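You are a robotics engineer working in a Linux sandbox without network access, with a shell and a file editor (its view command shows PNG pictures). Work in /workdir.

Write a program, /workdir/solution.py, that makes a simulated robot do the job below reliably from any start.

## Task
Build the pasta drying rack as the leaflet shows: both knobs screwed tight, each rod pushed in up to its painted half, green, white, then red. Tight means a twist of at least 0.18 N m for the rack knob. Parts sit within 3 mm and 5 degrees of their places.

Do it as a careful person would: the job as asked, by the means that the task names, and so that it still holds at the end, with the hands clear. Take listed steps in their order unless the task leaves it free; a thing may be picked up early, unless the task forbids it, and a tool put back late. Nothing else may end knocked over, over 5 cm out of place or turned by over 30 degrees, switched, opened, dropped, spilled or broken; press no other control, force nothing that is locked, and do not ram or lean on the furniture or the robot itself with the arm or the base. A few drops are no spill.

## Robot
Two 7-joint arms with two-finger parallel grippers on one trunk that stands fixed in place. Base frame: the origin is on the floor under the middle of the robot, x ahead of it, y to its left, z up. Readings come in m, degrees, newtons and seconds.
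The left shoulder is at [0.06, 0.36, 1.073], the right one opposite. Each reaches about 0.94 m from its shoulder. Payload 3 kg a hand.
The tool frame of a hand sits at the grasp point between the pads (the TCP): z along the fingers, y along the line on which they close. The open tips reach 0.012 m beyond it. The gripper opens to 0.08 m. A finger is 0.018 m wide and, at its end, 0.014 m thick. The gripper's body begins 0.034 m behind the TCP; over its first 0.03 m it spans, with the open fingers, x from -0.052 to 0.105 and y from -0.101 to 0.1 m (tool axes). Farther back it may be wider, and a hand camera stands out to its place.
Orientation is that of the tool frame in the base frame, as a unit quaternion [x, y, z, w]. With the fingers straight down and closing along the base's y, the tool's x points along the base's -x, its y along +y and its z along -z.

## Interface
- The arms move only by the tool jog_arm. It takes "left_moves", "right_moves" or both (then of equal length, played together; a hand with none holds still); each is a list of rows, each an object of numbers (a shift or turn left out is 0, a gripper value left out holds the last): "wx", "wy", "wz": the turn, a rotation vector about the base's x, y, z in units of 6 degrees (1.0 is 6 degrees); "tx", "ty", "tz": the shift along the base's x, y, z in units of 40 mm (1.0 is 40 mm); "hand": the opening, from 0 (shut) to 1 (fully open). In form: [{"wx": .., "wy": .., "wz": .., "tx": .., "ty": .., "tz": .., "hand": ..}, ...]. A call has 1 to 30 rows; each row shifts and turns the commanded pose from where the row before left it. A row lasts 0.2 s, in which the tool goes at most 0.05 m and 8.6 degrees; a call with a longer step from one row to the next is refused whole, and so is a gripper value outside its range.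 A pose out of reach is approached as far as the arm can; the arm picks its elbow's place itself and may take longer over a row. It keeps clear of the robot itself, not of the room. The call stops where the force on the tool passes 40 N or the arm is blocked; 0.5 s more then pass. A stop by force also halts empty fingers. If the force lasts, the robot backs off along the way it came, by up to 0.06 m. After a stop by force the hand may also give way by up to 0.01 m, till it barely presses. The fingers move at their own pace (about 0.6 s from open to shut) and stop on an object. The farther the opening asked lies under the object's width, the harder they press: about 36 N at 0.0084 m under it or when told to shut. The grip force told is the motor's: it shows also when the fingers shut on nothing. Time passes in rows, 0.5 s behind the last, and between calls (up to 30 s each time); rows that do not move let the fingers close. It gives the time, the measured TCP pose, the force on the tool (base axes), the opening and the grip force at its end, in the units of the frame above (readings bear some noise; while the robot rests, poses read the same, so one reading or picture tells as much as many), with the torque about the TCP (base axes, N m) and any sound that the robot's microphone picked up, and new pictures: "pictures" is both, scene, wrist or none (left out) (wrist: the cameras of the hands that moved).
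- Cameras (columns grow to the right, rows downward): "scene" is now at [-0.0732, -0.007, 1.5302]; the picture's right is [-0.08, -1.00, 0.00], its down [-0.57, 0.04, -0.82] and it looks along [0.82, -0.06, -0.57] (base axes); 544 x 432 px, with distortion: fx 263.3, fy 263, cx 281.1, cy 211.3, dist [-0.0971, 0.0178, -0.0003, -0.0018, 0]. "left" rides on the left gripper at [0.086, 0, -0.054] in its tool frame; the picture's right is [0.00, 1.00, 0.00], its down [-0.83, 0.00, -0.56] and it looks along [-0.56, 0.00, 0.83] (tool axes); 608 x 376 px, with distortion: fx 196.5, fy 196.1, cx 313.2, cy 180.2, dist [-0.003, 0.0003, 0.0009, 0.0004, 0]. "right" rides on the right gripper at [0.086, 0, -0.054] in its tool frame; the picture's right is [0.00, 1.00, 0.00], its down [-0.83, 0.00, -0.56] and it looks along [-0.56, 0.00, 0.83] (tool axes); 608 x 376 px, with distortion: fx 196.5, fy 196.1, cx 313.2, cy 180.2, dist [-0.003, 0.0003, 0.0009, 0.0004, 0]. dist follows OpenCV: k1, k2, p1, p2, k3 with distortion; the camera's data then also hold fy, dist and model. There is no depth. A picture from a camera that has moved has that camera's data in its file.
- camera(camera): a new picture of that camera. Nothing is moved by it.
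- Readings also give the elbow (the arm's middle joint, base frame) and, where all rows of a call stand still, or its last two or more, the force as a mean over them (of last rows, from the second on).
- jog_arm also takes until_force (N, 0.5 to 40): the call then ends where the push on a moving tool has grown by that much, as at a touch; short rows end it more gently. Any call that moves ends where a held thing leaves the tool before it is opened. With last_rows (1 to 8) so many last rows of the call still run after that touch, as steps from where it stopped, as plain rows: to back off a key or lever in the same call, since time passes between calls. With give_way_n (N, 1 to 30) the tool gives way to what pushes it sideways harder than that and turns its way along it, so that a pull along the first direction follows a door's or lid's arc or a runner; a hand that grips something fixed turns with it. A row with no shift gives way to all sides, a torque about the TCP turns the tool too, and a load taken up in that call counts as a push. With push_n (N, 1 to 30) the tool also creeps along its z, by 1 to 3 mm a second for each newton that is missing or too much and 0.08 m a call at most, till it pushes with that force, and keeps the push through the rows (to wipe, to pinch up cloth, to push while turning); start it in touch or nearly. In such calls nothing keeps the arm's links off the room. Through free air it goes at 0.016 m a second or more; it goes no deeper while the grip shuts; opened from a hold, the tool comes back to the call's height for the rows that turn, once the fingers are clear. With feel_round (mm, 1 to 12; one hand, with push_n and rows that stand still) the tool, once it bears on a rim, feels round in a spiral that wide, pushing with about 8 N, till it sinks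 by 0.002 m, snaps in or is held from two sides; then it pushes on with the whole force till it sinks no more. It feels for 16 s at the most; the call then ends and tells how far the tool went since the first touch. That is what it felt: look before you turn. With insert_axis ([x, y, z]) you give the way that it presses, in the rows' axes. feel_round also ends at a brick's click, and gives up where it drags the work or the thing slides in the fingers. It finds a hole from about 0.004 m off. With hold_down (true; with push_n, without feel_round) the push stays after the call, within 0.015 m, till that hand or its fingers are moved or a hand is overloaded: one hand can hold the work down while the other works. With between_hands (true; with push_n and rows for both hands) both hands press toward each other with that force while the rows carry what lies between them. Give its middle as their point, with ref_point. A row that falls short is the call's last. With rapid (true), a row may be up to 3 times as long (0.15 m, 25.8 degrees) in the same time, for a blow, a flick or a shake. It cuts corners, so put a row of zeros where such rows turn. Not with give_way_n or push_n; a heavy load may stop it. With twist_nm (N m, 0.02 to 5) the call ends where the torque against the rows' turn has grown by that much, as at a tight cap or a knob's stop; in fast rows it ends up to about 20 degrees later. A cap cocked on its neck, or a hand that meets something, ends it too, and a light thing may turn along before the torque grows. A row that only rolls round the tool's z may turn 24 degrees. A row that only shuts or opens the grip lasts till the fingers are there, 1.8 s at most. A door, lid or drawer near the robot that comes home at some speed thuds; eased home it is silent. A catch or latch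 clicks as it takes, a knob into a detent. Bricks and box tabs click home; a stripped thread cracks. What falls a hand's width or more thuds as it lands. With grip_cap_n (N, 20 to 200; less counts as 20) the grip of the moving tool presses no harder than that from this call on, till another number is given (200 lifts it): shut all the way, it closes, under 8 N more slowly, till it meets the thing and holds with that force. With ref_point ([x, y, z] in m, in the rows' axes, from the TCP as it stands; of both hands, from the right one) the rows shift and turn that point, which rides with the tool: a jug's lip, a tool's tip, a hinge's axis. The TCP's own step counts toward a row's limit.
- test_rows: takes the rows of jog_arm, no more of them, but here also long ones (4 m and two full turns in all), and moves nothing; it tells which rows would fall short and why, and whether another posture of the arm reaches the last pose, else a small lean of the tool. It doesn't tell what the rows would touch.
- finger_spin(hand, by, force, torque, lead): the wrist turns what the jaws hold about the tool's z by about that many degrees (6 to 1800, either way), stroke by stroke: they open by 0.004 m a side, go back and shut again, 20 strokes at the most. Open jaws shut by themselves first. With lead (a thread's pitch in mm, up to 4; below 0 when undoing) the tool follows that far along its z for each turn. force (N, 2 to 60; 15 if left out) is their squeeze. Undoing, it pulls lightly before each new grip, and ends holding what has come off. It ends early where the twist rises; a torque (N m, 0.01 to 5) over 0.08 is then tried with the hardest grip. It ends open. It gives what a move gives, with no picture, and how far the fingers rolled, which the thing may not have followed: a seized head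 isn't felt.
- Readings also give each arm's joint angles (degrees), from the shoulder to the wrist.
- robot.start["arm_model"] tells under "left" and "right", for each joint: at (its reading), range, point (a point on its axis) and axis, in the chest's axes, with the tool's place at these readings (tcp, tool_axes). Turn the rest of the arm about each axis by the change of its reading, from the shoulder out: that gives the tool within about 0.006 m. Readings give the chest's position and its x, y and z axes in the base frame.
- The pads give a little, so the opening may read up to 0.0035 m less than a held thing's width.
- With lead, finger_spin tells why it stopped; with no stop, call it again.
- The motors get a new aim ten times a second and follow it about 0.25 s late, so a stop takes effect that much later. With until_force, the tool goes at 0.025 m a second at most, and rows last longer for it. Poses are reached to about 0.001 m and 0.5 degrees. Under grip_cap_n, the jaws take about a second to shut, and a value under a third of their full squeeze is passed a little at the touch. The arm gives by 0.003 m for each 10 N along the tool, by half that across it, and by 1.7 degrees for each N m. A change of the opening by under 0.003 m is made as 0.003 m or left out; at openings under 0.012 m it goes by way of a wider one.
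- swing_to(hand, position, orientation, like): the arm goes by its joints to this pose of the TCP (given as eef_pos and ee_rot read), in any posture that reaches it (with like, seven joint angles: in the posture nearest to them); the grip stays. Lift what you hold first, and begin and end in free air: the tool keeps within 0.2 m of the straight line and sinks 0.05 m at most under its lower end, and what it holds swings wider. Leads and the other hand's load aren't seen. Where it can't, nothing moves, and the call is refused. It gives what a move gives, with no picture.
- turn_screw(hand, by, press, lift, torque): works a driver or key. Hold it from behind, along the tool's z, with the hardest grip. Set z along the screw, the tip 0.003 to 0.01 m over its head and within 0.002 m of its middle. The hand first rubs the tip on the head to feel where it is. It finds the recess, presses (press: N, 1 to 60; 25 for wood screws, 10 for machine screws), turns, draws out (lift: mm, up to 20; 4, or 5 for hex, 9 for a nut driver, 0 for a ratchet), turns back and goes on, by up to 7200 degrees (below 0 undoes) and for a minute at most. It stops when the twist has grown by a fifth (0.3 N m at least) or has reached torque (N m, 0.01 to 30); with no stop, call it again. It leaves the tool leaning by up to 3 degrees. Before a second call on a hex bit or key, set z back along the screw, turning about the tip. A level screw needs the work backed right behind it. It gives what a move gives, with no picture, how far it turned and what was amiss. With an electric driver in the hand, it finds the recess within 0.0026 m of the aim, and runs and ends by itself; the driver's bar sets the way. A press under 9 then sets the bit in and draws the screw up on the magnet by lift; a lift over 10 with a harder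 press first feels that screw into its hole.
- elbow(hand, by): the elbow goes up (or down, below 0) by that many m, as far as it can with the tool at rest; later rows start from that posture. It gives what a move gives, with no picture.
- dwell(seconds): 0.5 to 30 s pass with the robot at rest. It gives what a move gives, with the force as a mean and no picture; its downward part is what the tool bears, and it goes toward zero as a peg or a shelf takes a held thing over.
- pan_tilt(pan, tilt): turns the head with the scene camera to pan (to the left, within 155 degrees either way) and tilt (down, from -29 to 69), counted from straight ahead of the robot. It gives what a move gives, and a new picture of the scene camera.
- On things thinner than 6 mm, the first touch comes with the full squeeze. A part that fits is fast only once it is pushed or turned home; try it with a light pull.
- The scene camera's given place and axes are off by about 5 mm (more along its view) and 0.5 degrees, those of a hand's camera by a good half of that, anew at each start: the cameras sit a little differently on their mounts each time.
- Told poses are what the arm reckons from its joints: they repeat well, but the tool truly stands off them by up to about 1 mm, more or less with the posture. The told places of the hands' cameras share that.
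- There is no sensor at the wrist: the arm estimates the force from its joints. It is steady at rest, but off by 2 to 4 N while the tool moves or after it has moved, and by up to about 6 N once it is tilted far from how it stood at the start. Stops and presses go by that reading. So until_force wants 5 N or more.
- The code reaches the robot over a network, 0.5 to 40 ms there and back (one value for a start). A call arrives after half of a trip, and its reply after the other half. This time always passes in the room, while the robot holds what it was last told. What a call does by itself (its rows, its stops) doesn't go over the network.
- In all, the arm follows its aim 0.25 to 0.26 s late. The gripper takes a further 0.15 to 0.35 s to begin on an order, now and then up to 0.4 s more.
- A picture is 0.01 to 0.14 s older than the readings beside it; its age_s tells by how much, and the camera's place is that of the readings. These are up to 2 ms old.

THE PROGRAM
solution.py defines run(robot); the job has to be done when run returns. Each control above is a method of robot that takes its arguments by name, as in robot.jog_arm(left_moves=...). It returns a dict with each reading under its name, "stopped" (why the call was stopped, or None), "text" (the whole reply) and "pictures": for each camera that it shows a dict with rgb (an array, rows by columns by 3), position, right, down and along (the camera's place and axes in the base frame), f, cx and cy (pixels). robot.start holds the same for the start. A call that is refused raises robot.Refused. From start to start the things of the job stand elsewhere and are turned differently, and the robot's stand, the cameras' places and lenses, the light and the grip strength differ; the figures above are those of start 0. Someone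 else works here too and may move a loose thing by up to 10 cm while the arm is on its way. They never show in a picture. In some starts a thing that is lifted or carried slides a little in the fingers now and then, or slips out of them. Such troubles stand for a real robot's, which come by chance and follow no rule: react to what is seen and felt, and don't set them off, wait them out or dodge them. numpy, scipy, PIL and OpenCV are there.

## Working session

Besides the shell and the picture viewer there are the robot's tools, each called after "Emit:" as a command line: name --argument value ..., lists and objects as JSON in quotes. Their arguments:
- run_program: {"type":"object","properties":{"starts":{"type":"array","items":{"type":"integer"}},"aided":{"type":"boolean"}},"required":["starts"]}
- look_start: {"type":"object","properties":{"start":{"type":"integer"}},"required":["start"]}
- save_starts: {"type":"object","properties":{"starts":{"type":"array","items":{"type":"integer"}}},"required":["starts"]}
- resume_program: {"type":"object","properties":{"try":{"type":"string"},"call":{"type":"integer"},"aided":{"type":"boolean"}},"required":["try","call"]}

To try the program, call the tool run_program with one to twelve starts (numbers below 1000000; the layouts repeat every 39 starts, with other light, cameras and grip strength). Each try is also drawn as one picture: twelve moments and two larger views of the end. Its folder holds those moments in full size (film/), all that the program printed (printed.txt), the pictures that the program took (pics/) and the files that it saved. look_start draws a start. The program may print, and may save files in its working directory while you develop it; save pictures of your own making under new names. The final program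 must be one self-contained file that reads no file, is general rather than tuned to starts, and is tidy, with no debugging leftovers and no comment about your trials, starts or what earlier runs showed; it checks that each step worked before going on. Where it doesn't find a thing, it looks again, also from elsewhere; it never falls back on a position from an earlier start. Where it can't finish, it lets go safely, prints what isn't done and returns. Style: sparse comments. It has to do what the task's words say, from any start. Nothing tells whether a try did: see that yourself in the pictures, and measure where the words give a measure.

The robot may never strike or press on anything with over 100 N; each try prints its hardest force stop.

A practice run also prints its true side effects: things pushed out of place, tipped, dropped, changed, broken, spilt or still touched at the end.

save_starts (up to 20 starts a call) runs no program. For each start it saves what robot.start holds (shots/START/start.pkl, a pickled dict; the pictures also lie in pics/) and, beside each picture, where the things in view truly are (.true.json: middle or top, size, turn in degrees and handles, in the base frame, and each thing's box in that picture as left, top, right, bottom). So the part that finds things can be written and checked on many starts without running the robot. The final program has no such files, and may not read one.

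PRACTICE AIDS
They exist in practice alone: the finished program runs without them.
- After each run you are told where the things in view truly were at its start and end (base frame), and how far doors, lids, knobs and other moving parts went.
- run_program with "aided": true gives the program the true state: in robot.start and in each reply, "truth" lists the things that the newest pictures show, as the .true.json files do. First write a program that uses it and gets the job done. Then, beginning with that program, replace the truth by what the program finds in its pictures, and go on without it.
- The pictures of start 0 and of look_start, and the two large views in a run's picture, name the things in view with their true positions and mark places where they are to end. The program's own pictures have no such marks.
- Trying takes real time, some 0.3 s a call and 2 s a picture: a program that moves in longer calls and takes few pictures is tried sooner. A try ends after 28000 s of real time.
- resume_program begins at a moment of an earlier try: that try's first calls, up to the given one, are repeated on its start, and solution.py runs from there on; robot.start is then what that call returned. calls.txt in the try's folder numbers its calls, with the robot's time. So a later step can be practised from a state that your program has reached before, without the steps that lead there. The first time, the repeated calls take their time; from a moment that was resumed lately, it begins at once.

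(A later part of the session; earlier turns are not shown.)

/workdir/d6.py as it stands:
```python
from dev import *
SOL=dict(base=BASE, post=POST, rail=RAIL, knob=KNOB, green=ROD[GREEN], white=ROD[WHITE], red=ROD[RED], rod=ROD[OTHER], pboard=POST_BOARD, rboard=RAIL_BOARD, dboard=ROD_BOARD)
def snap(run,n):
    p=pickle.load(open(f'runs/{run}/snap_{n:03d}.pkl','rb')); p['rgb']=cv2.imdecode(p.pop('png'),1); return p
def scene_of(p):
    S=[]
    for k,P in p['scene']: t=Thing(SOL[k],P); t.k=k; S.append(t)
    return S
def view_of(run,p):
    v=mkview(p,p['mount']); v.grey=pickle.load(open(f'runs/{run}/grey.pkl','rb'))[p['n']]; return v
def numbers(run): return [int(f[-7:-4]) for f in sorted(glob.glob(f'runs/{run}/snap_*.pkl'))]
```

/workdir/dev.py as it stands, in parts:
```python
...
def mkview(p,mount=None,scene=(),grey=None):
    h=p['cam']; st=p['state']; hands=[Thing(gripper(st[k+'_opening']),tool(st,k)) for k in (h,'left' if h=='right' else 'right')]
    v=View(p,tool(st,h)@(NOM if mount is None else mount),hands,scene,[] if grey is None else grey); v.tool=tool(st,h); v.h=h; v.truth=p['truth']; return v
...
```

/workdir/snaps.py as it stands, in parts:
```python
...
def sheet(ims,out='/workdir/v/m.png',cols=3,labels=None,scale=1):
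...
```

```bash
cd /workdir && sed -n '401,$p' src/e_job.py; cat src/x_run.py; cat devlog.py; cat hook1.py; cat mkdrop.py
```

```text
        if arm.held:
            stand_off = np.array([-0.004 * max(np.degrees(np.arccos(-arm.grip[2, 2])) - 15, 0), 0, 0.06])
            arm.bring(post.goal @ move(stand_off + 0.015 * Z))
            eye.go(eye.within_reach(post.goal @ tool_pose((-0.13, -0.18, 0.24), 55, 30)))
            self.put_down(arm, TENON, stand_off)
            arm.release(0.04)
            arm.slide(0.03 * Z - 0.03 * X)
        self.confirm(post, (1, 1, 8, 0.3, 0.3, 1))

    def set_rail(self, rail):
        arm, eye = self.arms
        if rail in rail.tray:
            self.locate(self.overview(), rail.tray)
            arm.go(tool_pose(place(rail.pose) + 0.24 * Z - 0.03 * X, 45), rail.pose @ tool_pose(0.15 * Z, 90),
                   opening=0.048)
            self.pick(arm, rail, RAIL_HOLD, 0.048, (3, 4, 0, 0, 0, 1), 0.08 * Z)
            arm.slide(0.05 * Z, step=0.0125)
            self.see_grip(arm, [arm.look()])
        if arm.held:
            arm.bring(move(-0.14, 0, 0.065) @ rail.goal, move(-0.03, 0, 0.06) @ rail.goal)
            eye.go(eye.within_reach(self.base.pose @ tool_pose((-0.15, -0.26, 0.32), 45, 40)))
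            self.put_down(arm, 0.034, 0.046 * Z)
            arm.release(0.048)
            arm.go(move(-0.015, 0, 0.03) @ arm.aim, rail.goal @ tool_pose((-0.15, 0.11, 0.1), 45))
        self.confirm(rail, (1, 1, 8, 1.5, 0.3, 0.3))

    # ---- knobs

    def start_knob(self, knob):
        """Sets a knob on its stud and gives it the first turn."""
        arm, eye = self.arms
        ahead = arm.bearing(place(knob.goal)) - heading(knob.goal)

        def over(height, yaw):
            return move(0, 0, THREAD_LENGTH + height) @ turn(Z, ahead + yaw)

        if not arm.held:
            self.locate(self.overview(), knob.tray)
            holds = [tool_pose(KNOB_GRIP * Z, 0, lean) for lean in (0, 12, 22, 30, 36, 40)]
            hold = arm.choose(holds, [knob.goal @ over(0.015, yaw) for yaw in (-20, 20)])
            knob.pose = move(place(knob.pose)) @ turn(Z, -1.5 * np.degrees(np.arccos(-hold[2, 2])))
            arm.go(move(-0.02, 0.02, 0.18) @ knob.pose @ hold, opening=0.056)
            self.pick(arm, knob, hold, 0.056, (4, 4, 0, 0, 0, 0), 0.05 * Z)
            arm.slide(0.04 * Z, step=0.01)
            arm.slide(0.2 * Z)
        arm.bring(move(-0.06, 0, 0) @ knob.goal @ over(0.035, 0))
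        eye.go(eye.within_reach(knob.goal @ tool_pose((-0.1, -0.2, 0.09), 60, 40)))
        self.line_up(arm, over(0.015, 20))
        arm.bring(knob.goal @ over(0.008, 20), step=0.004)
        arm.press(-0.013 * Z, 5, 0.002)
        arm.go(*(swung(arm.aim, place(knob.pose), -yaw) for yaw in (20, 40)))
        arm.release(0.048)
        knob.pose, self.to_turn = knob.goal @ over(0, -20), 360 * THREAD_LENGTH / THREAD_PITCH - 40
        self.regroup(knob, self.rack)

    def sweep(self, arm, knob):
        """The widest swing of a hand about a stud: its size, the lean and the yaw it begins at."""
        centre, side = apply(knob.goal, (KNOB_GRIP + THREAD_LENGTH) * Z), np.sign(knob.seat[1, 3])
        sweeps = [(0, 0, 0)]
        for lean in (0, 15, 25, 35, 45):
            yaws = [yaw for yaw in arm.bearing(centre) + arm.side * np.arange(-80 if lean else -170, 81, 2)
                    if arm.spare(tool_pose(centre, yaw, lean)) > 0.007
                    and (lean <= 25 or side * (yaw - heading(knob.goal)) < 55)]
            if yaws:
                sweeps.append((np.ptp(yaws), lean, max(yaws)))
        return max(sweeps, key=lambda sweep: sweep[0] - sweep[1])

    def knob_gap(self, arm, knob):
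        """Looks how far a knob stands above the rail."""
        at = place(knob.goal)
        arm.go(move(at) @ turn(Z, arm.bearing(at)) @ tool_pose((-0.07, 0, 0.075), 0, 25), opening=0.048)
        views = [arm.look()]
        self.regroup(knob)
        self.locate(views, self.rack)
        knob.pose = raised(knob.goal, THREAD_LENGTH / 2)
        if not self.align(views, [knob], (0.3, 0.3, 4, 0, 0, 0)):
            raise Failed('a knob is not on its stud')
        self.regroup(knob, self.rack)
        return knob.pose[2, 3] - knob.goal[2, 3]

    def set_knob(self, knob):
        if knob not in self.rack:
            self.start_knob(knob)
        arm = max(self.arms, key=lambda arm: self.sweep(arm, knob)[0] + 20 * arm.side)
        self.other(arm).park()
        self.to_turn = max(self.to_turn, 360 * self.knob_gap(arm, knob) / THREAD_PITCH - 300)
        widest, lean, first = self.sweep(arm, knob)
        if widest < 20:
            raise Failed('a knob is out of reach')

        def at(yaw):
            height = THREAD_PITCH * max(round(self.to_turn / 360), 0)
            return tool_pose(apply(knob.goal, (KNOB_GRIP + height) * Z) - arm.sag[:3], first - yaw, lean)

        def stroke(size, spin, twist):
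            """Turns the knob, then opens and swings back. True if the twist rose on the way."""
            arm.fingers(0)
            if abs(arm.opening - knob.kind.width) > 0.003:
                raise Failed('the grip missed the knob')
            half, whole = (swung(arm.aim, place(arm.aim), -yaw) for yaw in (size / 2, size))
            free = arm.jog(arm.rows([half, whole], spin=spin), twist_nm=twist)
            self.to_turn -= size / 2 - rotation_between(half, arm.aim)[2]
            back = arm.rows([move(place(at(0)) - place(arm.aim)) @ arm.aim, at(size / 2), at(0)], spin=20)
            arm.jog([{'hand': 0.6}] + back, rapid=True)
            return not free

        arm.go(at(widest / 2) @ move(-0.04 * Z), at(widest / 2), at(0), step=0.02)
        while self.to_turn > 16:
            stroke(min(widest, self.to_turn - 6), 8.4, 0.35)
        # The twist reading is rough, so it takes several rises to be sure of the seat.
        rises = 0
        while rises < (2 if self.to_turn < -25 else 4) and self.to_turn > -200:
            rises += stroke(16, 2, 0.3)
        stroke(16, 2, 0.45)
        arm.go(at(widest / 2), at(widest / 2) @ move(-0.04 * Z))
        if self.knob_gap(arm, knob) > 0.0015:
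            raise Failed('a knob is not down yet')
        knob.pose = knob.goal

    # ---- rods

    def plan_rod(self, rod):
        """The arm, its hold and its roll about the rod at the board that reach both board and hole best."""
        def merit(plan):
            arm, hold, before, after = plan
            spare = arm.spare(level(rod.pose) @ turn(X, before) @ hold, rod.goal @ turn(X, after) @ hold)
            return min(spare, 0.02) - 0.003 * (arm is self.left) + 0.05 * hold[0, 3] - 0.00005 * after + 0.001 * before

        rolls = [(self.right, 0, roll) for roll in ROLLS] + [(self.left, roll, 0) for roll in (0, -6)]
        return max(((arm, tool_pose((PAINT_END - back, 0, 0.0035), 0, 20), before, after)
                    for arm, before, after in rolls for back in (0.055, 0.066, 0.076)), key=merit)[:3]

    def fetch_rod(self, rod):
        arm, hold, roll = self.plan_rod(rod)
        self.other(arm).park()
        rod.pose = level(rod.pose) @ turn(X, roll)
        x, grip = self.base.pose[0, 3], rod.pose @ hold
        arm.go(move(x - 0.22 - arm.aim[0, 3], 0, 1.04 - arm.aim[2, 3]) @ arm.aim,
               move(x - 0.22 - grip[0, 3], 0, 0.16) @ grip, opening=0.023)
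        self.locate([arm.look()], rod.tray)
        self.pick(arm, rod, hold, 0.023, (4, 3, 0, 0, 0, 1), 0.07 * Z, FAINT)
        arm.slide(0.04 * Z, step=0.012)
        self.see_grip(arm, [arm.look()])
        arm.bring(move(min(x - 0.19 - rod.pose[0, 3], 0), 0, 0.11) @ rod.pose)
        return arm

    def has_entered(self, arm):
        """Whether the held rod's tip is in its hole, and is not pushing the rack over."""
        rod, base = arm.held, self.base.pose
        hole = place(rod.goal)
        seen = self.align([arm.look()], self.rack, (5, 2, 0, 0.1, 2, 2), 24)
        pushed = norm(place(rod.goal) - hole)
        carry_along(self.rack, base)
        if not seen or pushed > 0.004:
            return False
        self.gauge(arm)
        tip = apply(inverse(rod.goal) @ rod.pose, ROD_HALF * X)
        return tip[0] > -0.007 and norm(tip[1:]) < 0.005

    def enter_rod(self, arm):
        """Brings the held rod to its hole and pushes it in."""
        rod, eye = arm.held, self.other(arm)
        clear = ROD_HALF + RAIL_HALF[0] + 0.01

        def spare(roll):
            return arm.spare(rod.goal @ turn(X, roll) @ inverse(arm.grip))

        def before(back, aside=(0, 0, 0)):
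            return move(aside - back * X) @ turn(X, roll)

        roll = max(ROLLS, key=lambda roll: min(spare(roll), 0.02) - 0.00005 * roll)
        arm.bring(rod.goal @ before(clear + 0.04, 0.045 * Z))
        eye.go(eye.within_reach(rod.goal @ tool_pose((-0.11, 0.19 * eye.side, 0.12), -65 * eye.side, 40)))
        for nudge in NUDGES:
            self.line_up(arm, before(clear + 0.005, 0.018 * Z))
            arm.bring(*(rod.goal @ before(clear - gone, np.roll(nudge, 1)) for gone in (-0.005, 0.004, 0.023)),
                      step=0.005)
            if self.has_entered(arm):
                break
            arm.slide(-0.025 * rod.pose[:3, 0], step=0.01)
        else:
            raise Failed('a rod does not go in')
        beyond_reach = 1.3 * max(0.007 - spare(roll), 0)
        arm.bring(rod.goal @ before(beyond_reach + 0.012), step=0.015)
        arm.bring(rod.goal @ before(beyond_reach - 0.0028), step=0.004)
        arm.release(0.02)
        self.regroup(rod, self.rack)

    def face_rod(self, arm, rod):
        self.other(arm).park()
        arm.go(arm.within_reach(rod.goal @ tool_pose((-0.135, 0, 0.085), 0, 20)))
        return [arm.look()]

    def rod_gap(self, views, rod):
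        """How far a rod's painted half is seen to stand off the rail."""
        self.regroup(rod)
        self.locate(views, self.rack)
        rod.pose = rod.goal @ turn(Y, -2)
        if not any(self.align(views, [rod], (spread, 0.3, 0.3, 0, 0.2, 0.5), span, FAINT)
                   for spread, span in ((3, 12), (25, 40))):
            raise Failed('a rod is not in its hole')
        self.regroup(rod, self.rack)
        return -(inverse(rod.goal) @ rod.pose)[0, 3]

    def set_rod(self, rod):
        def behind(back):
            return rod.goal @ tool_pose((-ROD_HALF - 0.0125 - back, 0, 0), 0, 20)

        arm = pusher = max(self.arms, key=lambda arm: arm.spare(behind(0)))
        if rod not in self.rack:
            arm = self.holder() or self.fetch_rod(rod)
            self.enter_rod(arm)
        gap = self.rod_gap(self.face_rod(arm, rod), rod)
        if gap > 0.0018:
            self.other(pusher).park()
            pusher.go(raised(behind(gap + 0.02), 0.08), behind(gap + 0.02), opening=0)
            pusher.go(pusher.exact(behind(-0.002)), step=0.005)
            pusher.slide(-0.03 * X)
            if self.rod_gap(self.face_rod(pusher, rod), rod) > 0.0028:
                raise Failed('a rod stands off the rail')

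    # ---- the whole

    def attempt(self, step, *parts):
        """Does a step, and after a mishap clears up and does it again."""
        for again in range(5):
            try:
                if again:
                    for arm in self.arms:
                        arm.withdraw()
                if again > 1 and self.holder():
                    self.lay_back(self.holder())
                for part in parts:
                    if not self.holder() and part not in part.tray + self.rack:
                        self.retrieve(part)
                step(*parts)
                return True
            except Failed as trouble:
                print('Trouble:', trouble)
        return False

    def steps(self):
        yield 'finding the kit', self.survey
        yield 'drawing the base near', self.draw_base_near
        for side, post in zip(('right', 'left'), self.posts):
            yield f'{side} post', self.set_post, post
        yield 'rail', self.set_rail, self.rail
        for side, knob in zip(('right', 'left'), self.knobs):
            yield f'{side} knob', self.set_knob, knob
        for name in ('rod', 'last check of rod'):
            for hole, rod in enumerate(self.rods, 1):
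                yield f'{name} {hole}', self.set_rod, rod

    def build(self):
        left_undone = [step[0] for step in itertools.dropwhile(lambda step: self.attempt(*step[1:]), self.steps())]
        for arm in self.arms:
            with contextlib.suppress(Failed):
                if left_undone:
                    arm.withdraw()
                if arm.held:
                    self.lay_back(arm)
                arm.park()
        print('Not done: ' + ', '.join(left_undone) if left_undone else 'The rack is built.')


def run(robot):
    Job(robot).build()

# ======================================================== development logging
import pickle, time, traceback, sys
def say(*a):
    with open('log.txt', 'a') as f: print(*a, file=f)
def fm(v, k=1): return '[' + ' '.join(('%.' + str(k) + 'f') % x for x in v) + ']'
class Spy:
    def __init__(s, robot): s.r = robot; s.start = robot.start; s.n = 0; s.last = robot.start; s.truth = {}; s.Refused = robot.Refused; s.job = None
    def where(s):
        f = sys._getframe(2); out = []
        while f:
            if isinstance(f.f_locals.get('self'), Job) and f.f_code.co_name not in ('call', 'attempt', 'build'): out.append(f.f_code.co_name)
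            f = f.f_back
        return '/'.join(out[::-1][-2:])
    def __getattr__(s, name):
        def f(**kw):
            L = getattr(s.r, name)(**kw); s.n += 1; tag = s.where()
            if name == 'camera':
                h = kw['camera']; p = dict(L['pictures'][h]); p.update(cam=h, tag=tag, n=s.n, truth=L.get('truth'))
                p['state'] = {k: v for k, v in s.last.items() if k not in ('pictures', 'arm_model', 'truth')}
                p['png'] = cv2.imencode('.png', p.pop('rgb'))[1]
                j = s.job; p['mount'] = getattr(j, h).mount; p['scene'] = [(label(t), t.pose) for t in j.scene]
                pickle.dump(p, open('snap_%03d.pkl' % s.n, 'wb'))
                if L.get('truth'): s.truth = L['truth']
                say(s.n, 'look', h, tag)
                return L
            s.last = L
            if name == 'dwell': return L
            h = kw.get('hand') or ('left' if 'left_moves' in kw else 'right')
            known = ('t:', 'left_', 'right_', 'chest', 'head', 'left joints allow', 'right joints allow')
            extra = ' | '.join(l for l in L['text'].split('\n') if not l.startswith(known))
            aim = getattr(s.job, h).aim; R = np.eye(4); R[:3, :3] = Rotation.from_quat(L[h + '_ee_rot']).as_matrix(); p = np.array(L[h + '_eef_pos'])
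            say(s.n, 't%.0f' % L['t'], h[0], tag, fm(p * 1000), 'e', fm((p - place(aim)) * 1000), fm(rotation_between(aim, R)), 'F', fm(L[h + '_contact_force'], 0),
                'Tz', L[h + '_wrist_torque'][2], 'o%.1f' % (L[h + '_opening'] * 1000), 'q', fm(L[h + '_joint angles'], 0), extra)
            return L
        return f
def label(t):
    for k, v in dict(base=BASE, post=POST, rail=RAIL, knob=KNOB, green=ROD[GREEN], white=ROD[WHITE], red=ROD[RED], rod=ROD[OTHER], pboard=POST_BOARD, rboard=RAIL_BOARD, dboard=ROD_BOARD).items():
        if t.solids is v: return k
TRUE = dict(base='pasta rack base', post='rack post', rail='rack rail', knob='rack knob', green='green drying rod', white='white drying rod', red='red drying rod', rod='white drying rod', pboard='post board', rboard='rail board', dboard='rod board')
def error(t):
    k = label(t); T = [x for x in SPY.truth if x['name'] == TRUE[k]]
    c = apply(t.pose, Z * dict(post=0.1145, knob=0.0135).get(k, 0))
    if not T: return fm(c * 1000, 0) + ' %.1f' % heading(t.pose)
    x = min(T, key=lambda x: norm(np.array(x['centre']) - c)); d = (c - x['centre']) * 1000
    if k == 'base' or 'board' in k: d = d[:2]
    return 'err' + fm(d) + ('' if k == 'knob' else ' %.1f' % ((heading(t.pose) - x['yaw'] - 90 + 45) % 90 - 45)) + (' tilt%d' % x['tilt'] if x['tilt'] % 90 else '')
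_fit = fit
def fit(views, things, scene, freedoms, *a, **kw):
    t0 = time.process_time(); before = [t.pose for t in things]; r = _fit(views, things, scene, freedoms, *a, **kw)
    say('      fit %.1fs' % (time.process_time() - t0), '%.2f' % r, '; '.join('%s d%.1f %s' % (label(t), t.distance(b) * 1000, error(t)) for t, b in list(zip(things, before)) if t is things[0] or any(t is a.held for a in SPY.job.arms) or len(views) > 3 and 'board' in label(t)))
    return r
_init = Job.__init__
def _spy_init(self, robot): robot.job = self; _init(self, robot)
Job.__init__ = _spy_init
_failed = Failed.__init__
def _say_failed(self, *a): say('FAILED', *a); _failed(self, *a)
Failed.__init__ = _say_failed
_run = run
def run(robot):
    global SPY
    SPY = Spy(robot)
    try: _run(SPY)
    except Exception as e:
        say(traceback.format_exc()); print('CRASH', repr(e)[:100], 'at call', SPY.n)
    for a in (SPY.job.left, SPY.job.right): say('mount', a.name, fm(place(a.mount) * 1000))

# dev only: leaves some rods short, and lets one go, to practise the push and the recovery
_enter=Job.enter_rod; _bring=Arm.bring; _pick=Job.pick; DROPPED=[]
def scenario(job): return int(round(job.robot.start['left_eef_pos'][1]*1e4))%4
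def enter_rod(self,arm):
    hole=self.rods.index(arm.held); short={0:.006,3:.016,6:.004}.get(hole,0)*(scenario(self)==0)+{2:.03,5:.005}.get(hole,0)*(scenario(self)==1)
    if short: print('short',hole,short)
    def bring(a,*poses,**k):
        if k.get('step') in (0.015,0.004): poses=[p@move(-short*X) for p in poses]
        return _bring(a,*poses,**k)
    Arm.bring=bring
    try: _enter(self,arm)
    finally: Arm.bring=_bring
Job.enter_rod=enter_rod
def pick(self,arm,p,*a,**k):
    _pick(self,arm,p,*a,**k)
    if scenario(self)==2 and p in (self.rods[1],self.rods[5]) and p not in DROPPED:
        DROPPED.append(p); arm.slide((0.05 if p is self.rods[1] else 0.14)*Z,step=0.015)
        arm.held=None; arm.fingers(0.026); raise Failed('let go on purpose')
Job.pick=pick
# dev only: builds a solution.py that lets go of a part on purpose, to practise the recovery
import pickle,sys,subprocess
plan=eval(open(sys.argv[1]).read())
key={}
for i,v in plan.items():
    d=pickle.load(open(f'shots/{i}/start.pkl','rb')); key[tuple(d['left_eef_pos'])]=v
subprocess.run(['./mk.sh'])
open('solution.py','a').write('''
PLAN=%r
def drop_build(self):
    what,index,shift=PLAN[tuple(self.robot.start['left_eef_pos'])]
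    assert self.attempt(self.survey)
    part=dict(post=self.posts,knob=self.knobs,rail=[self.rail],rod=self.rods)[what][index]
    take=dict(post=self.set_post,knob=self.start_knob,rail=self.set_rail,rod=self.fetch_rod)[what]
    class Done(Exception): pass
    pick=Job.pick; count=[0]
    def picked(job,arm,p,*a,**k):
        pick(job,arm,p,*a,**k)
        if sys._getframe(1).f_code.co_name=='retrieve': return
        count[0]+=1
        arm.slide(shift[2]*Z if count[0]==1 else 0.04*Z,step=0.015)
        if count[0]>1:
            job.see_grip(arm,[arm.look()]); raise Done
        if any(shift[:2]): arm.slide(np.array([*shift[:2],0]),step=0.02)
        arm.held=None; arm.fingers(min(arm.opening+0.012,0.08)); arm.call('dwell',seconds=1); arm.fingers(0)
        raise Failed('let go on purpose')
    Job.pick=picked
    try: print(what,shift,'gave up',self.attempt(take,part))
    except Done: print(what,shift,'recovered')
Job.build=drop_build
'''%key)
```

```bash
cd /workdir && cat r7.py; cat r1.py | head -60; cat ed.py; cat lg.sh; ls runs | tail -30 | head -40; cat d8.py
```

```text
from d6 import *
ims=[];L=[]
for a in sys.argv[1:]:
    run,n=a.split(':'); p=snap(run,int(n)); v=mkview(p,p['mount']); S=scene_of(p); ims.append(draw(v,S,S,z=1)); L.append(a)
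sheet(ims,cols=2,labels=L)
from d6 import *
ims=[];L=[]
for run in sys.argv[1:]:
    ns=numbers(run); S=[snap(run,n) for n in ns]; k=[i for i,p in enumerate(S) if 'look_down' in p['tag']]
    p=S[k[0]]; ims.append(p['rgb'][:, 60:560]); L.append(run+' %d'%p['n'])
sheet(ims,cols=3,labels=L)
def sub(path, a, b):
    path='/workdir/src/'+path; s=open(path).read(); assert s.count(a)==1,(path,a,s.count(a)); open(path,'w').write(s.replace(a,b))
def between(path, a, b, new):
    path='/workdir/src/'+path; s=open(path).read(); i=s.index(a); j=s.index(b,i) if b else len(s); open(path,'w').write(s[:i]+new+s[j:])
#!/bin/bash
# lg.sh rundir from to
sed -n "$2,$3p" runs/$1/log.txt | sed -E -e 's/ q \[[^]]*\]//' -e 's/stopped in row ([0-9]+) \((left|right) hand\): /STOP\1 /' -e 's/the force on the tool changed by as much as was asked; the commanded pose.*/force/' -e 's/(left|right) hand out of reach.*/OOR/' | cut -c1-${4:-150}
019_start0
019_start1
019_start10
019_start16
019_start2
019_start23
019_start3
019_start5
019_start6
019_start7
019_start8
019_start9
020_start0
020_start2
020_start3
020_start7
020_start8
020_start9
021_start119
021_start124
021_start126
021_start130
021_start133
021_start136
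021_start138
021_start142
021_start145
021_start147
021_start150
021_start155
from d6 import *
spots=np.mgrid[0.58:0.98:0.008,-0.4:0.62:0.008,TABLE:TABLE+1].reshape(3,-1).T
l=lambda g:[np.log(g[0]/g[2]),np.log(g[0]/g[1]),np.log(g[1])]
for run in sorted(glob.glob(f'runs/{sys.argv[1]}_start*')):
    run=run[5:]; R={'left':[],'right':[]}; G={'left':[],'right':[]}; out={}
    for f in sorted(glob.glob(f'runs/{run}/snap_*.pkl')):
        p=snap(run,int(f[-7:-4])); S=scene_of(p); v=mkview(p,p['mount'],S,G[p['cam']]); out[p['n']]=v.grey
        R[p['cam']].append(l(v.grey))
    pickle.dump(out,open(f'runs/{run}/grey.pkl','wb'))
    print(run[4:],*[f'{h[0]} RB first {a[0][0]:.2f} {np.min(a,0)[0]:.2f}..{np.max(a,0)[0]:.2f} G {np.exp(np.min(a,0)[2]):.0f}..{np.exp(np.max(a,0)[2]):.0f} |' for h,a in R.items()])
```

```bash
cd /workdir && export OMP_NUM_THREADS=1 && cat d6.py; sed -n 1,60p d3.py | head -70; python3 - <<'E'
from d6 import *
ims=[];L=[]
for n in (113,132):
    p=snap('021_start124',n); v=mkview(p,p['mount']); S=scene_of(p)
    ims.append(cv2.resize(p['rgb'][100:300,210:410],None,fx=3,fy=3,interpolation=cv2.INTER_CUBIC)); L.append(str(n))
    print(v.grey)
sheet(ims,cols=2,labels=L)
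E
```

```text
from dev import *
SOL=dict(base=BASE, post=POST, rail=RAIL, knob=KNOB, green=ROD[GREEN], white=ROD[WHITE], red=ROD[RED], rod=ROD[OTHER], pboard=POST_BOARD, rboard=RAIL_BOARD, dboard=ROD_BOARD)
def snap(run,n):
    p=pickle.load(open(f'runs/{run}/snap_{n:03d}.pkl','rb')); p['rgb']=cv2.imdecode(p.pop('png'),1); return p
def scene_of(p):
    S=[]
    for k,P in p['scene']: t=Thing(SOL[k],P); t.k=k; S.append(t)
    return S
def view_of(run,p):
    v=mkview(p,p['mount']); v.grey=pickle.load(open(f'runs/{run}/grey.pkl','rb'))[p['n']]; return v
def numbers(run): return [int(f[-7:-4]) for f in sorted(glob.glob(f'runs/{run}/snap_*.pkl'))]
from dev import *
run=sys.argv[1]; ns=[int(a) for a in sys.argv[2].split(',')]; box=tuple(int(a) for a in sys.argv[3].split(',')) if len(sys.argv)>3 else None
z=int(sys.argv[4]) if len(sys.argv)>4 else (2 if box else 1)
SOL=dict(base=BASE, post=POST, rail=RAIL, knob=KNOB, green=ROD[GREEN], white=ROD[WHITE], red=ROD[RED], rod=ROD[OTHER], pboard=POST_BOARD, rboard=RAIL_BOARD, dboard=ROD_BOARD)
ims=[]
for n in ns:
    p=pickle.load(open(f'runs/{run}/snap_{n:03d}.pkl','rb')); p['rgb']=cv2.imdecode(p.pop('png'),1)
    v=mkview(p,p['mount']); S=[Thing(SOL[k],P) for k,P in p['scene']]
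    ims.append(draw(v,S,S,z=z,box=box))
sheet(ims,cols=min(len(ims),3 if box else 2),labels=ns)
[157.99 159.22 152.85]
[171.33 171.91 166.42]
```

View /workdir/v/m.png

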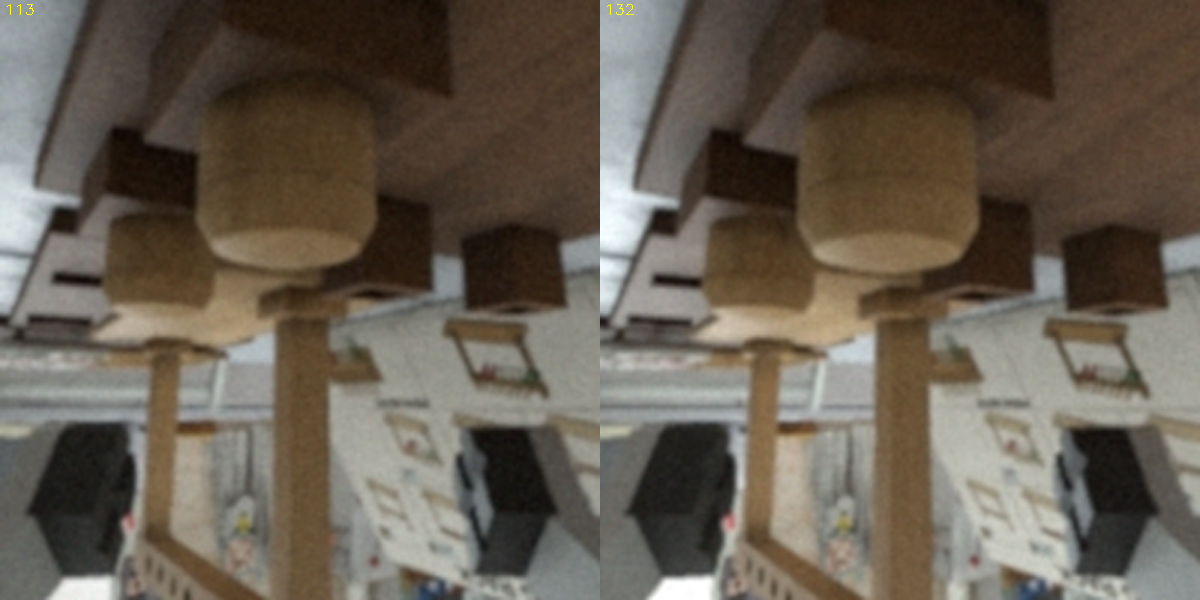

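```bash
cd /workdir && export OMP_NUM_THREADS=1 && cat > s1.py <<'E'
import glob,re,sys,collections,numpy as np
D=collections.defaultdict(list)
for r in sys.argv[1:]:
  for f in sorted(glob.glob(f'runs/{r}_start*/log.txt')):
    tag=None;first=False
    for l in open(f):
        m=re.match(r'(\d+) look (\w+) (\S*)',l)
        if m: tag=m[3]; n=m[1]; k=0; continue
        m=re.match(r'\s+fit \S+ (\S+) (\w*)',l)
        if m and tag is not None:
            k+=1
            if k==1: D[tag,m[2]].append((float(m[1]),f.split('/')[1]+':'+n))
for k,v in sorted(D.items()):
    v.sort(); a=np.array([x[0] for x in v])
    print(k,len(v),np.percentile(a,[5,25,50]).round(2),[f'{s} {w}' for s,w in v[:4]])
E
python3 s1.py 014 015 016 017 021 2>&1 | cut -c1-220
```

```text
('<lambda>/draw_base_near', 'base') 12 [0.65 0.71 0.72] ['0.63 021_start126:31', '0.67 021_start126:23', '0.71 021_start133:23', '0.71 021_start133:31']
('<lambda>/set_post', 'post') 24 [0.73 0.94 0.96] ['0.54 021_start142:44', '0.7 021_start155:69', '0.92 021_start155:44', '0.93 021_start126:69']
('<lambda>/set_rail', 'rail') 12 [0.99 1.   1.  ] ['0.99 021_start142:94', '0.99 021_start145:94', '1.0 021_start119:81', '1.0 021_start124:94']
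('<lambda>/survey', '') 12 [0.72 0.75 0.8 ] ['0.71 021_start147:6', '0.72 021_start142:6', '0.72 021_start145:6', '0.76 021_start119:6']
('<lambda>/survey', 'dboard') 12 [0.92 0.92 0.94] ['0.91 021_start133:18', '0.92 021_start130:18', '0.92 021_start150:18', '0.92 021_start155:18']
('confirm/overview', 'base') 35 [0.86 0.96 0.98] ['0.65 021_start155:122', '0.79 021_start142:109', '0.89 021_start145:85', '0.93 021_start133:60']
('draw_base_near', 'base') 24 [0.57 0.68 0.74] ['0.56 015_start62:31', '0.56 016_start116:31', '0.61 016_start73:31', '0.63 015_start55:31']
('enter_rod/gauge', 'base') 155 [0.79 0.85 0.89] ['0.75 015_start28:385', '0.76 016_start116:527', '0.76 016_start73:536', '0.77 015_start0:479']
('enter_rod/has_entered', 'base') 65 [0.67 0.86 0.94] ['0.49 021_start142:411', '0.61 021_start142:453', '0.64 021_start133:446', '0.67 021_start133:479']
('fetch_rod/pick', 'green') 52 [0.19 0.91 0.93] ['0.16 015_start73:397', '0.17 015_start73:373', '0.19 015_start73:361', '0.19 015_start73:385']
('fetch_rod/pick', 'red') 44 [0.58 0.61 0.65] ['0.48 016_start44:470', '0.54 016_start103:540', '0.58 016_start44:503', '0.58 016_start73:516']
('fetch_rod/pick', 'white') 66 [0.71 0.86 0.93] ['0.66 016_start116:474', '0.67 015_start0:393', '0.7 015_start50:402', '0.7 016_start80:389']
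('has_entered/gauge', 'base') 64 [0.79 0.84 0.89] ['0.77 021_start126:514', '0.77 021_start142:457', '0.78 021_start126:481', '0.79 021_start130:502']
('line_up/gauge', 'base') 404 [0.81 0.87 0.92] ['0.59 016_start44:127', '0.76 015_start28:369', '0.77 015_start0:472', '0.77 015_start28:378']
('pick/pick', 'green') 22 [0.89 0.92 0.93] ['0.88 021_start130:312', '0.89 021_start133:324', '0.9 021_start130:278', '0.9 021_start145:321']
('pick/pick', 'knob') 25 [0.42 0.6  0.86] ['0.41 021_start124:132', '0.41 021_start124:170', '0.44 021_start124:113', '0.49 021_start124:151']
('pick/pick', 'post') 24 [0.94 0.96 0.97] ['0.92 021_start133:39', '0.94 021_start142:64', '0.94 021_start147:26', '0.94 021_start147:51']
('pick/pick', 'rail') 14 [0.97 0.99 1.  ] ['0.96 021_start136:176', '0.97 021_start136:173', '0.98 021_start155:102', '0.99 021_start124:89']
('pick/pick', 'red') 22 [0.54 0.58 0.6 ] ['0.53 021_start133:496', '0.54 021_start145:509', '0.55 021_start126:494', '0.55 021_start147:489']
('pick/pick', 'white') 27 [0.69 0.76 0.91] ['0.68 021_start145:476', '0.68 021_start147:418', '0.71 021_start138:400', '0.72 021_start124:527']
('retrieve/lay_back', 'dboard') 2 [0.69 0.7  0.7 ] ['0.69 021_start124:589', '0.72 021_start142:570']
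('seek/look_down', 'base') 6 [0.88 0.88 0.9 ] ['0.88 021_start155:188', '0.88 021_start155:208', '0.89 021_start155:169', '0.9 021_start155:150']
('seek/look_down', 'dboard') 10 [0.92 0.93 0.94] ['0.92 021_start142:389', '0.92 021_start150:340', '0.93 021_start124:422', '0.93 021_start150:364']
('seek/look_down', 'pboard') 8 [0.97 0.98 0.99] ['0.97 021_start124:125', '0.97 021_start155:201', '0.98 021_start124:144', '0.99 021_start124:183']
('seek/look_down', 'rail') 6 [0.04 0.17 0.19] ['0.0 021_start136:143', '0.17 021_start136:119', '0.17 021_start136:156', '0.21 021_start136:149']
('seek/look_down', 'rboard') 4 [0.88 0.88 0.88] ['0.88 021_start136:131', '0.88 021_start136:168', '0.88 021_start136:94', '0.99 021_start136:190']
('set_knob/knob_gap', 'base') 135 [0.89 0.95 0.96] ['0.18 015_start55:226', '0.83 016_start104:224', '0.85 015_start48:129', '0.85 015_start48:206']
('set_knob/start_knob', 'knob') 27 [0.93 0.96 0.97] ['0.85 015_start28:121', '0.92 015_start62:253', '0.94 015_start28:235', '0.94 015_start50:108']
('set_post', 'post') 48 [0.91 0.93 0.95] ['0.5 015_start44:31', '0.87 016_start92:31', '0.91 016_start104:44', '0.92 015_start70:56']
('set_post/overview', 'base') 85 [0.94 0.96 0.98] ['0.9 021_start145:35', '0.92 016_start104:85', '0.93 015_start48:85', '0.93 016_start104:35']
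('set_post/pick', 'post') 49 [0.94 0.97 0.98] ['0.88 016_start104:39', '0.94 016_start104:64', '0.94 016_start98:51', '0.95 015_start55:39']
('set_rail', 'rail') 24 [0.99 1.   1.  ] ['0.99 015_start58:81', '0.99 016_start98:81', '1.0 015_start0:81', '1.0 015_start13:81']
('set_rail/overview', 'base') 24 [0.68 0.88 0.97] ['0.67 016_start73:109', '0.68 015_start73:109', '0.68 016_start103:109', '0.72 015_start62:109']
('set_rail/pick', 'rail') 24 [0.99 0.99 1.  ] ['0.98 016_start104:89', '0.99 015_start48:89', '0.99 015_start50:76', '0.99 016_start103:89']
('set_rod/enter_rod', 'base') 158 [0.6  0.82 0.94] ['0.47 015_start28:372', '0.52 015_start28:381', '0.53 016_start73:400', '0.54 015_start48:384']
('set_rod/face_rod', 'base') 135 [0.85 0.9  0.94] ['0.76 021_start142:668', '0.81 021_start142:665', '0.82 021_start142:431', '0.82 021_start142:656']
('set_rod/fetch_rod', 'dboard') 231 [0.85 0.89 0.92] ['0.81 015_start48:445', '0.81 016_start104:441', '0.81 016_start116:471', '0.81 016_start80:386']
('set_rod/fetch_rod', 'green') 64 [0.87 0.93 0.95] ['0.8 016_start80:294', '0.83 015_start73:327', '0.87 015_start7:285', '0.87 021_start126:334']
('set_rod/fetch_rod', 'red') 62 [0.86 0.91 0.95] ['0.7 015_start0:464', '0.73 015_start50:473', '0.84 015_start50:440', '0.86 015_start0:431']
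('set_rod/fetch_rod', 'white') 93 [0.68 0.82 0.87] ['0.59 015_start0:398', '0.64 015_start48:368', '0.65 015_start7:417', '0.65 016_start62:399']
('set_rod/rod_gap', 'base') 155 [0.79 0.9  0.94] ['0.76 016_start116:567', '0.76 016_start73:543', '0.77 016_start62:388', '0.77 016_start73:576']
('start_knob/overview', 'base') 41 [0.83 0.93 0.98] ['0.83 015_start62:269', '0.83 015_start73:238', '0.83 016_start73:245', '0.84 021_start142:251']
('start_knob/pick', 'knob') 49 [0.61 0.77 0.89] ['0.5 015_start62:283', '0.59 016_start44:116', '0.6 016_start104:113', '0.63 015_start44:105']
('survey', '') 24 [0.7  0.73 0.77] ['0.68 015_start7:6', '0.7 016_start107:6', '0.71 016_start98:6', '0.72 015_start55:6']
('survey', 'dboard') 24 [0.91 0.93 0.94] ['0.87 015_start55:18', '0.91 015_start13:18', '0.91 016_start104:18', '0.92 015_start50:18']
```

```bash
cd /workdir && grep -n "face_rod\|FAILED" runs/021_start119/log.txt | head -20; n=$(grep -n "^356 " runs/021_start119/log.txt | cut -d: -f1); ./lg.sh 021_start119 $((n-16)) $((n+8)) 170; echo; grep -n " set_rod \|/set_rod " runs/021_start119/log.txt | cut -c1-200
```

```text
308:287 t578 r set_rod/face_rod [478.6 -498.2 1097.8] e [-1.4 1.8 -2.2] [0.5 0.1 0.7] F [-0 -0 1] Tz -0.02 o79.9 q [-10 -20 -8 135 -2 64 -17] 
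309:288 t579 l set_rod/face_rod [685.8 337.3 1058.2] e [0.7 -1.2 -0.6] [0.1 0.1 0.3] F [-1 1 -0] Tz -0.12 o20.0 q [14 6 -12 120 1 34 2] 
310:290 look left set_rod/face_rod
344:320 t621 r set_rod/face_rod [478.2 -499.6 1097.2] e [-1.8 0.4 -2.8] [0.5 0.5 0.8] F [1 0 2] Tz 0.19 o79.9 q [-11 -20 -7 135 -2 65 -17] 
345:321 t622 l set_rod/face_rod [685.1 302.6 1057.9] e [-0.3 -1.3 -0.7] [-0.1 -0.0 0.2] F [-2 1 1] Tz -0.02 o20.0 q [18 6 -13 120 -1 34 6] 
346:323 look left set_rod/face_rod
401:353 t663 r set_rod/face_rod [477.3 -498.0 1097.8] e [-2.7 2.0 -2.2] [0.6 0.6 0.5] F [1 -0 1] Tz -0.04 o79.9 q [-15 -20 -3 135 -1 65 -18] 
402:354 t664 l set_rod/face_rod [684.8 268.0 1059.6] e [-0.5 -0.8 0.8] [0.1 0.2 0.0] F [-1 1 -2] Tz -0.11 o20.0 q [22 7 -14 119 -3 35 11] 
403:356 look left set_rod/face_rod
451:386 t704 r set_rod/face_rod [477.5 -497.5 1098.3] e [-2.5 2.5 -1.7] [0.8 0.3 0.7] F [-0 0 1] Tz -0.06 o79.9 q [-17 -20 -1 135 0 65 -19] 
452:387 t704 l set_rod/face_rod [684.4 232.2 1058.1] e [-0.4 -1.7 -0.9] [-0.0 -0.0 0.2] F [0 1 -2] Tz 0.09 o20.0 q [27 8 -16 118 -4 36 15] 
453:389 look left set_rod/face_rod
509:420 t747 l set_rod/face_rod [480.2 498.7 1099.2] e [0.2 -1.3 -0.8] [-0.0 -0.2 0.1] F [-1 1 0] Tz 0.05 o20.0 q [8 -22 -24 135 -10 65 -10] 
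510:421 t749 r set_rod/face_rod [665.9 184.4 1056.1] e [-2.2 1.9 -1.7] [0.0 0.3 0.8] F [1 -1 2] Tz 0.0 o20.0 q [40 47 8 56 -21 65 51] 
511:423 look right set_rod/face_rod
552:453 t788 l set_rod/face_rod [479.7 498.7 1100.3] e [-0.3 -1.3 0.3] [0.1 -0.1 0.5] F [0 1 -0] Tz 0.03 o20.0 q [2 -21 -19 135 -7 65 -12] 
553:454 t789 r set_rod/face_rod [681.6 165.8 1056.7] e [-2.9 2.7 -1.9] [0.0 0.3 0.6] F [0 -1 1] Tz 0.05 o20.0 q [40 46 6 57 -19 64 49] 
554:456 look right set_rod/face_rod
561:461 t801 l set_rod/face_rod [683.9 163.7 1058.5] e [-0.1 -0.9 0.5] [-0.1 0.4 0.1] F [-1 1 -2] Tz 0.01 o0.0 q [17 10 2 113 -10 38 25] 
562:463 look left set_rod/face_rod
349 look right has_entered/gauge
      fit 0.4s 0.97 base d2.5 err[1.6 -0.1] 0.1
      fit 0.1s 0.84 white d1.2 err[0.4 -0.6 0.7] -0.1
      fit 0.1s 0.84 white d7.1 err[0.4 -0.6 0.6] -0.1
      fit 0.1s 0.84 white d9.1 err[0.5 -0.6 0.7] -0.1
      fit 0.1s 0.76 white d14.4 err[0.9 -0.4 0.8] -0.2
      fit 0.1s 0.68 white d18.7 err[1.2 -0.4 0.8] -0.1
      fit 0.1s 0.56 white d18.8 err[0.9 -0.3 -0.1] -0.1
      fit 0.1s 0.84 white d1.2 err[0.4 -0.6 0.7] -0.1
      fit 0.1s 0.84 white d1.2 err[0.4 -0.6 0.7] -0.1
      fit 0.5s 0.96 base d2.0 err[0.3 0.8] -0.0; white d1.3 err[-0.1 -0.5 1.4] -0.1
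350 t655 l enter_rod/enter_rod [711.3 269.2 975.7] e [-0.5 -1.2 -0.2] [-0.2 0.1 -0.1] F [-1 -0 -3] Tz -0.05 o14.0 
351 t656 l enter_rod/enter_rod [726.3 269.4 976.7] e [-0.3 -1.0 0.8] [-0.1 0.1 0.0] F [-0 -1 -1] Tz -0.07 o14.0 
352 t658 l enter_rod/enter_rod [712.8 270.1 1013.5] e [-0.0 -0.4 0.1] [-0.2 0.1 0.1] F [-2 1 0] Tz -0.04 o20.0 
353 t663 r set_rod/face_rod [477.3 -498.0 1097.8] e [-2.7 2.0 -2.2] [0.6 0.6 0.5] F [1 -0 1] Tz -0.04 o79.9 
354 t664 l set_rod/face_rod [684.8 268.0 1059.6] e [-0.5 -0.8 0.8] [0.1 0.2 0.0] F [-1 1 -2] Tz -0.11 o20.0 
356 look left set_rod/face_rod
      fit 0.2s 0.98 base d1.2 err[0.6 0.9] -0.3
      fit 0.0s 0.47 white d1.4 err[25.5 0.0 0.9] -0.3 tilt92
357 t668 l set_rod/fetch_rod [600.0 -89.5 953.3] e [-0.6 -0.7 0.3] [0.2 0.3 -0.1] F [-2 0 -1] Tz 0.16 o23.0 
359 look left set_rod/fetch_rod
      fit 0.1s 0.93 dboard d0.9 err[0.1 -1.3] 0.0
360 t670 l pick/pick [666.6 -89.1 864.2] e [-0.5 -0.7 1.2] [0.1 0.3 0.1] F [1 1 -1] Tz -0.07 o23.0 
362 look left pick/pick
      fit 0.0s 0.95 white d0.4 err[0.3 -0.6 -0.5] -0.0

557:457 t794 r <lambda>/set_rod [476.5 -497.6 1097.8] e [-3.5 2.4 -2.2] [0.6 0.3 0.5] F [0 -0 0] Tz -0.03 o20.0 q [8 -22 -24 135 -9 65 -11] 
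558:458 t798 l <lambda>/set_rod [666.4 164.5 972.4] e [0.3 -0.3 -0.6] [-0.2 0.2 0.2] F [-1 -0 -0] Tz 0.08 o0.0 q [18 15 0 121 -14 26 29] 
559:459 t799 l <lambda>/set_rod [690.3 166.1 973.7] e [-0.1 -0.5 -0.1] [-0.2 0.2 0.2] F [-1 1 -1] Tz 0.0 o0.0 q [17 18 0 116 -13 27 28] 
560:460 t800 l <lambda>/set_rod [660.3 165.8 974.3] e [-0.1 -0.8 0.5] [-0.2 -0.0 0.1] F [0 1 -1] Tz 0.01 o0.0 q [18 14 0 122 -14 25 30] 
622:508 t860 l <lambda>/set_rod [665.2 268.1 980.4] e [-0.1 -1.9 7.4] [-0.0 -0.4 0.3] F [-6 2 13] Tz 0.09 o0.0 q [13 10 -4 127 -6 23 14] 
623:509 t862 l <lambda>/set_rod [690.6 270.4 981.3] e [-1.0 -0.7 9.0] [0.2 -0.3 0.3] F [-10 3 15] Tz 0.07 o0.0 q [12 14 -4 122 -5 24 12] 
624:510 t864 l <lambda>/set_rod [662.4 270.4 973.3] e [0.8 -0.7 1.0] [0.1 0.3 0.0] F [1 1 -2] Tz -0.05 o0.0 q [12 10 -4 128 -5 22 13] 
```

```bash
cd /workdir && grep -n " set_rod \|/set_rod " runs/021_start130/log.txt | cut -c1-160;  grep -n " set_rod \|/set_rod " runs/021_start133/log.txt | cut -c1-160
```

```text
644:520 t875 l <lambda>/set_rod [663.5 219.1 979.6] e [-1.6 -0.1 6.6] [-0.3 -0.6 0.3] F [-6 -2 17] Tz 0.04 o0.0 q [-8 12 21 125 -20 25 29] 
645:521 t877 l <lambda>/set_rod [689.9 220.2 979.3] e [-1.1 1.6 5.4] [-0.3 -0.5 0.6] F [-7 2 15] Tz 0.03 o0.0 q [-10 16 23 119 -23 27 30] 
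646:522 t878 l <lambda>/set_rod [660.2 219.0 972.3] e [-0.8 0.4 -1.6] [-0.3 0.0 0.6] F [1 -2 1] Tz 0.05 o0.0 q [-10 13 23 125 -22 25 30] 
467:418 t765 l <lambda>/set_rod [693.4 216.1 971.7] e [-1.9 -1.2 -1.3] [0.1 -0.1 0.5] F [-1 0 0] Tz -0.01 o0.0 q [41 19 -28 119 7 26 10] 
468:419 t767 l <lambda>/set_rod [721.6 216.6 973.1] e [-2.7 -2.2 -1.5] [-0.1 0.0 0.5] F [-2 2 1] Tz -0.11 o0.0 q [38 23 -26 112 10 28 7] 
469:420 t768 l <lambda>/set_rod [691.9 216.9 972.6] e [-2.4 -1.9 -2.0] [-0.1 -0.1 0.5] F [-2 1 2] Tz 0.04 o0.0 q [40 18 -27 119 7 25 10] 
686:576 t963 l <lambda>/set_rod [696.2 110.1 971.9] e [-2.3 -2.2 -1.1] [-0.0 0.1 0.4] F [-1 1 2] Tz 0.08 o0.0 q [28 22 -6 110 -11 30 32] 
687:577 t965 l <lambda>/set_rod [721.9 111.7 972.3] e [-2.7 -1.7 -1.5] [-0.0 0.3 0.4] F [-1 2 0] Tz 0.12 o0.0 q [28 26 -8 104 -8 32 28] 
688:578 t965 l <lambda>/set_rod [692.0 111.9 971.7] e [-2.6 -1.5 -2.1] [-0.0 -0.1 0.4] F [-1 0 1] Tz 0.19 o0.0 q [30 21 -8 111 -10 29 30] 
```

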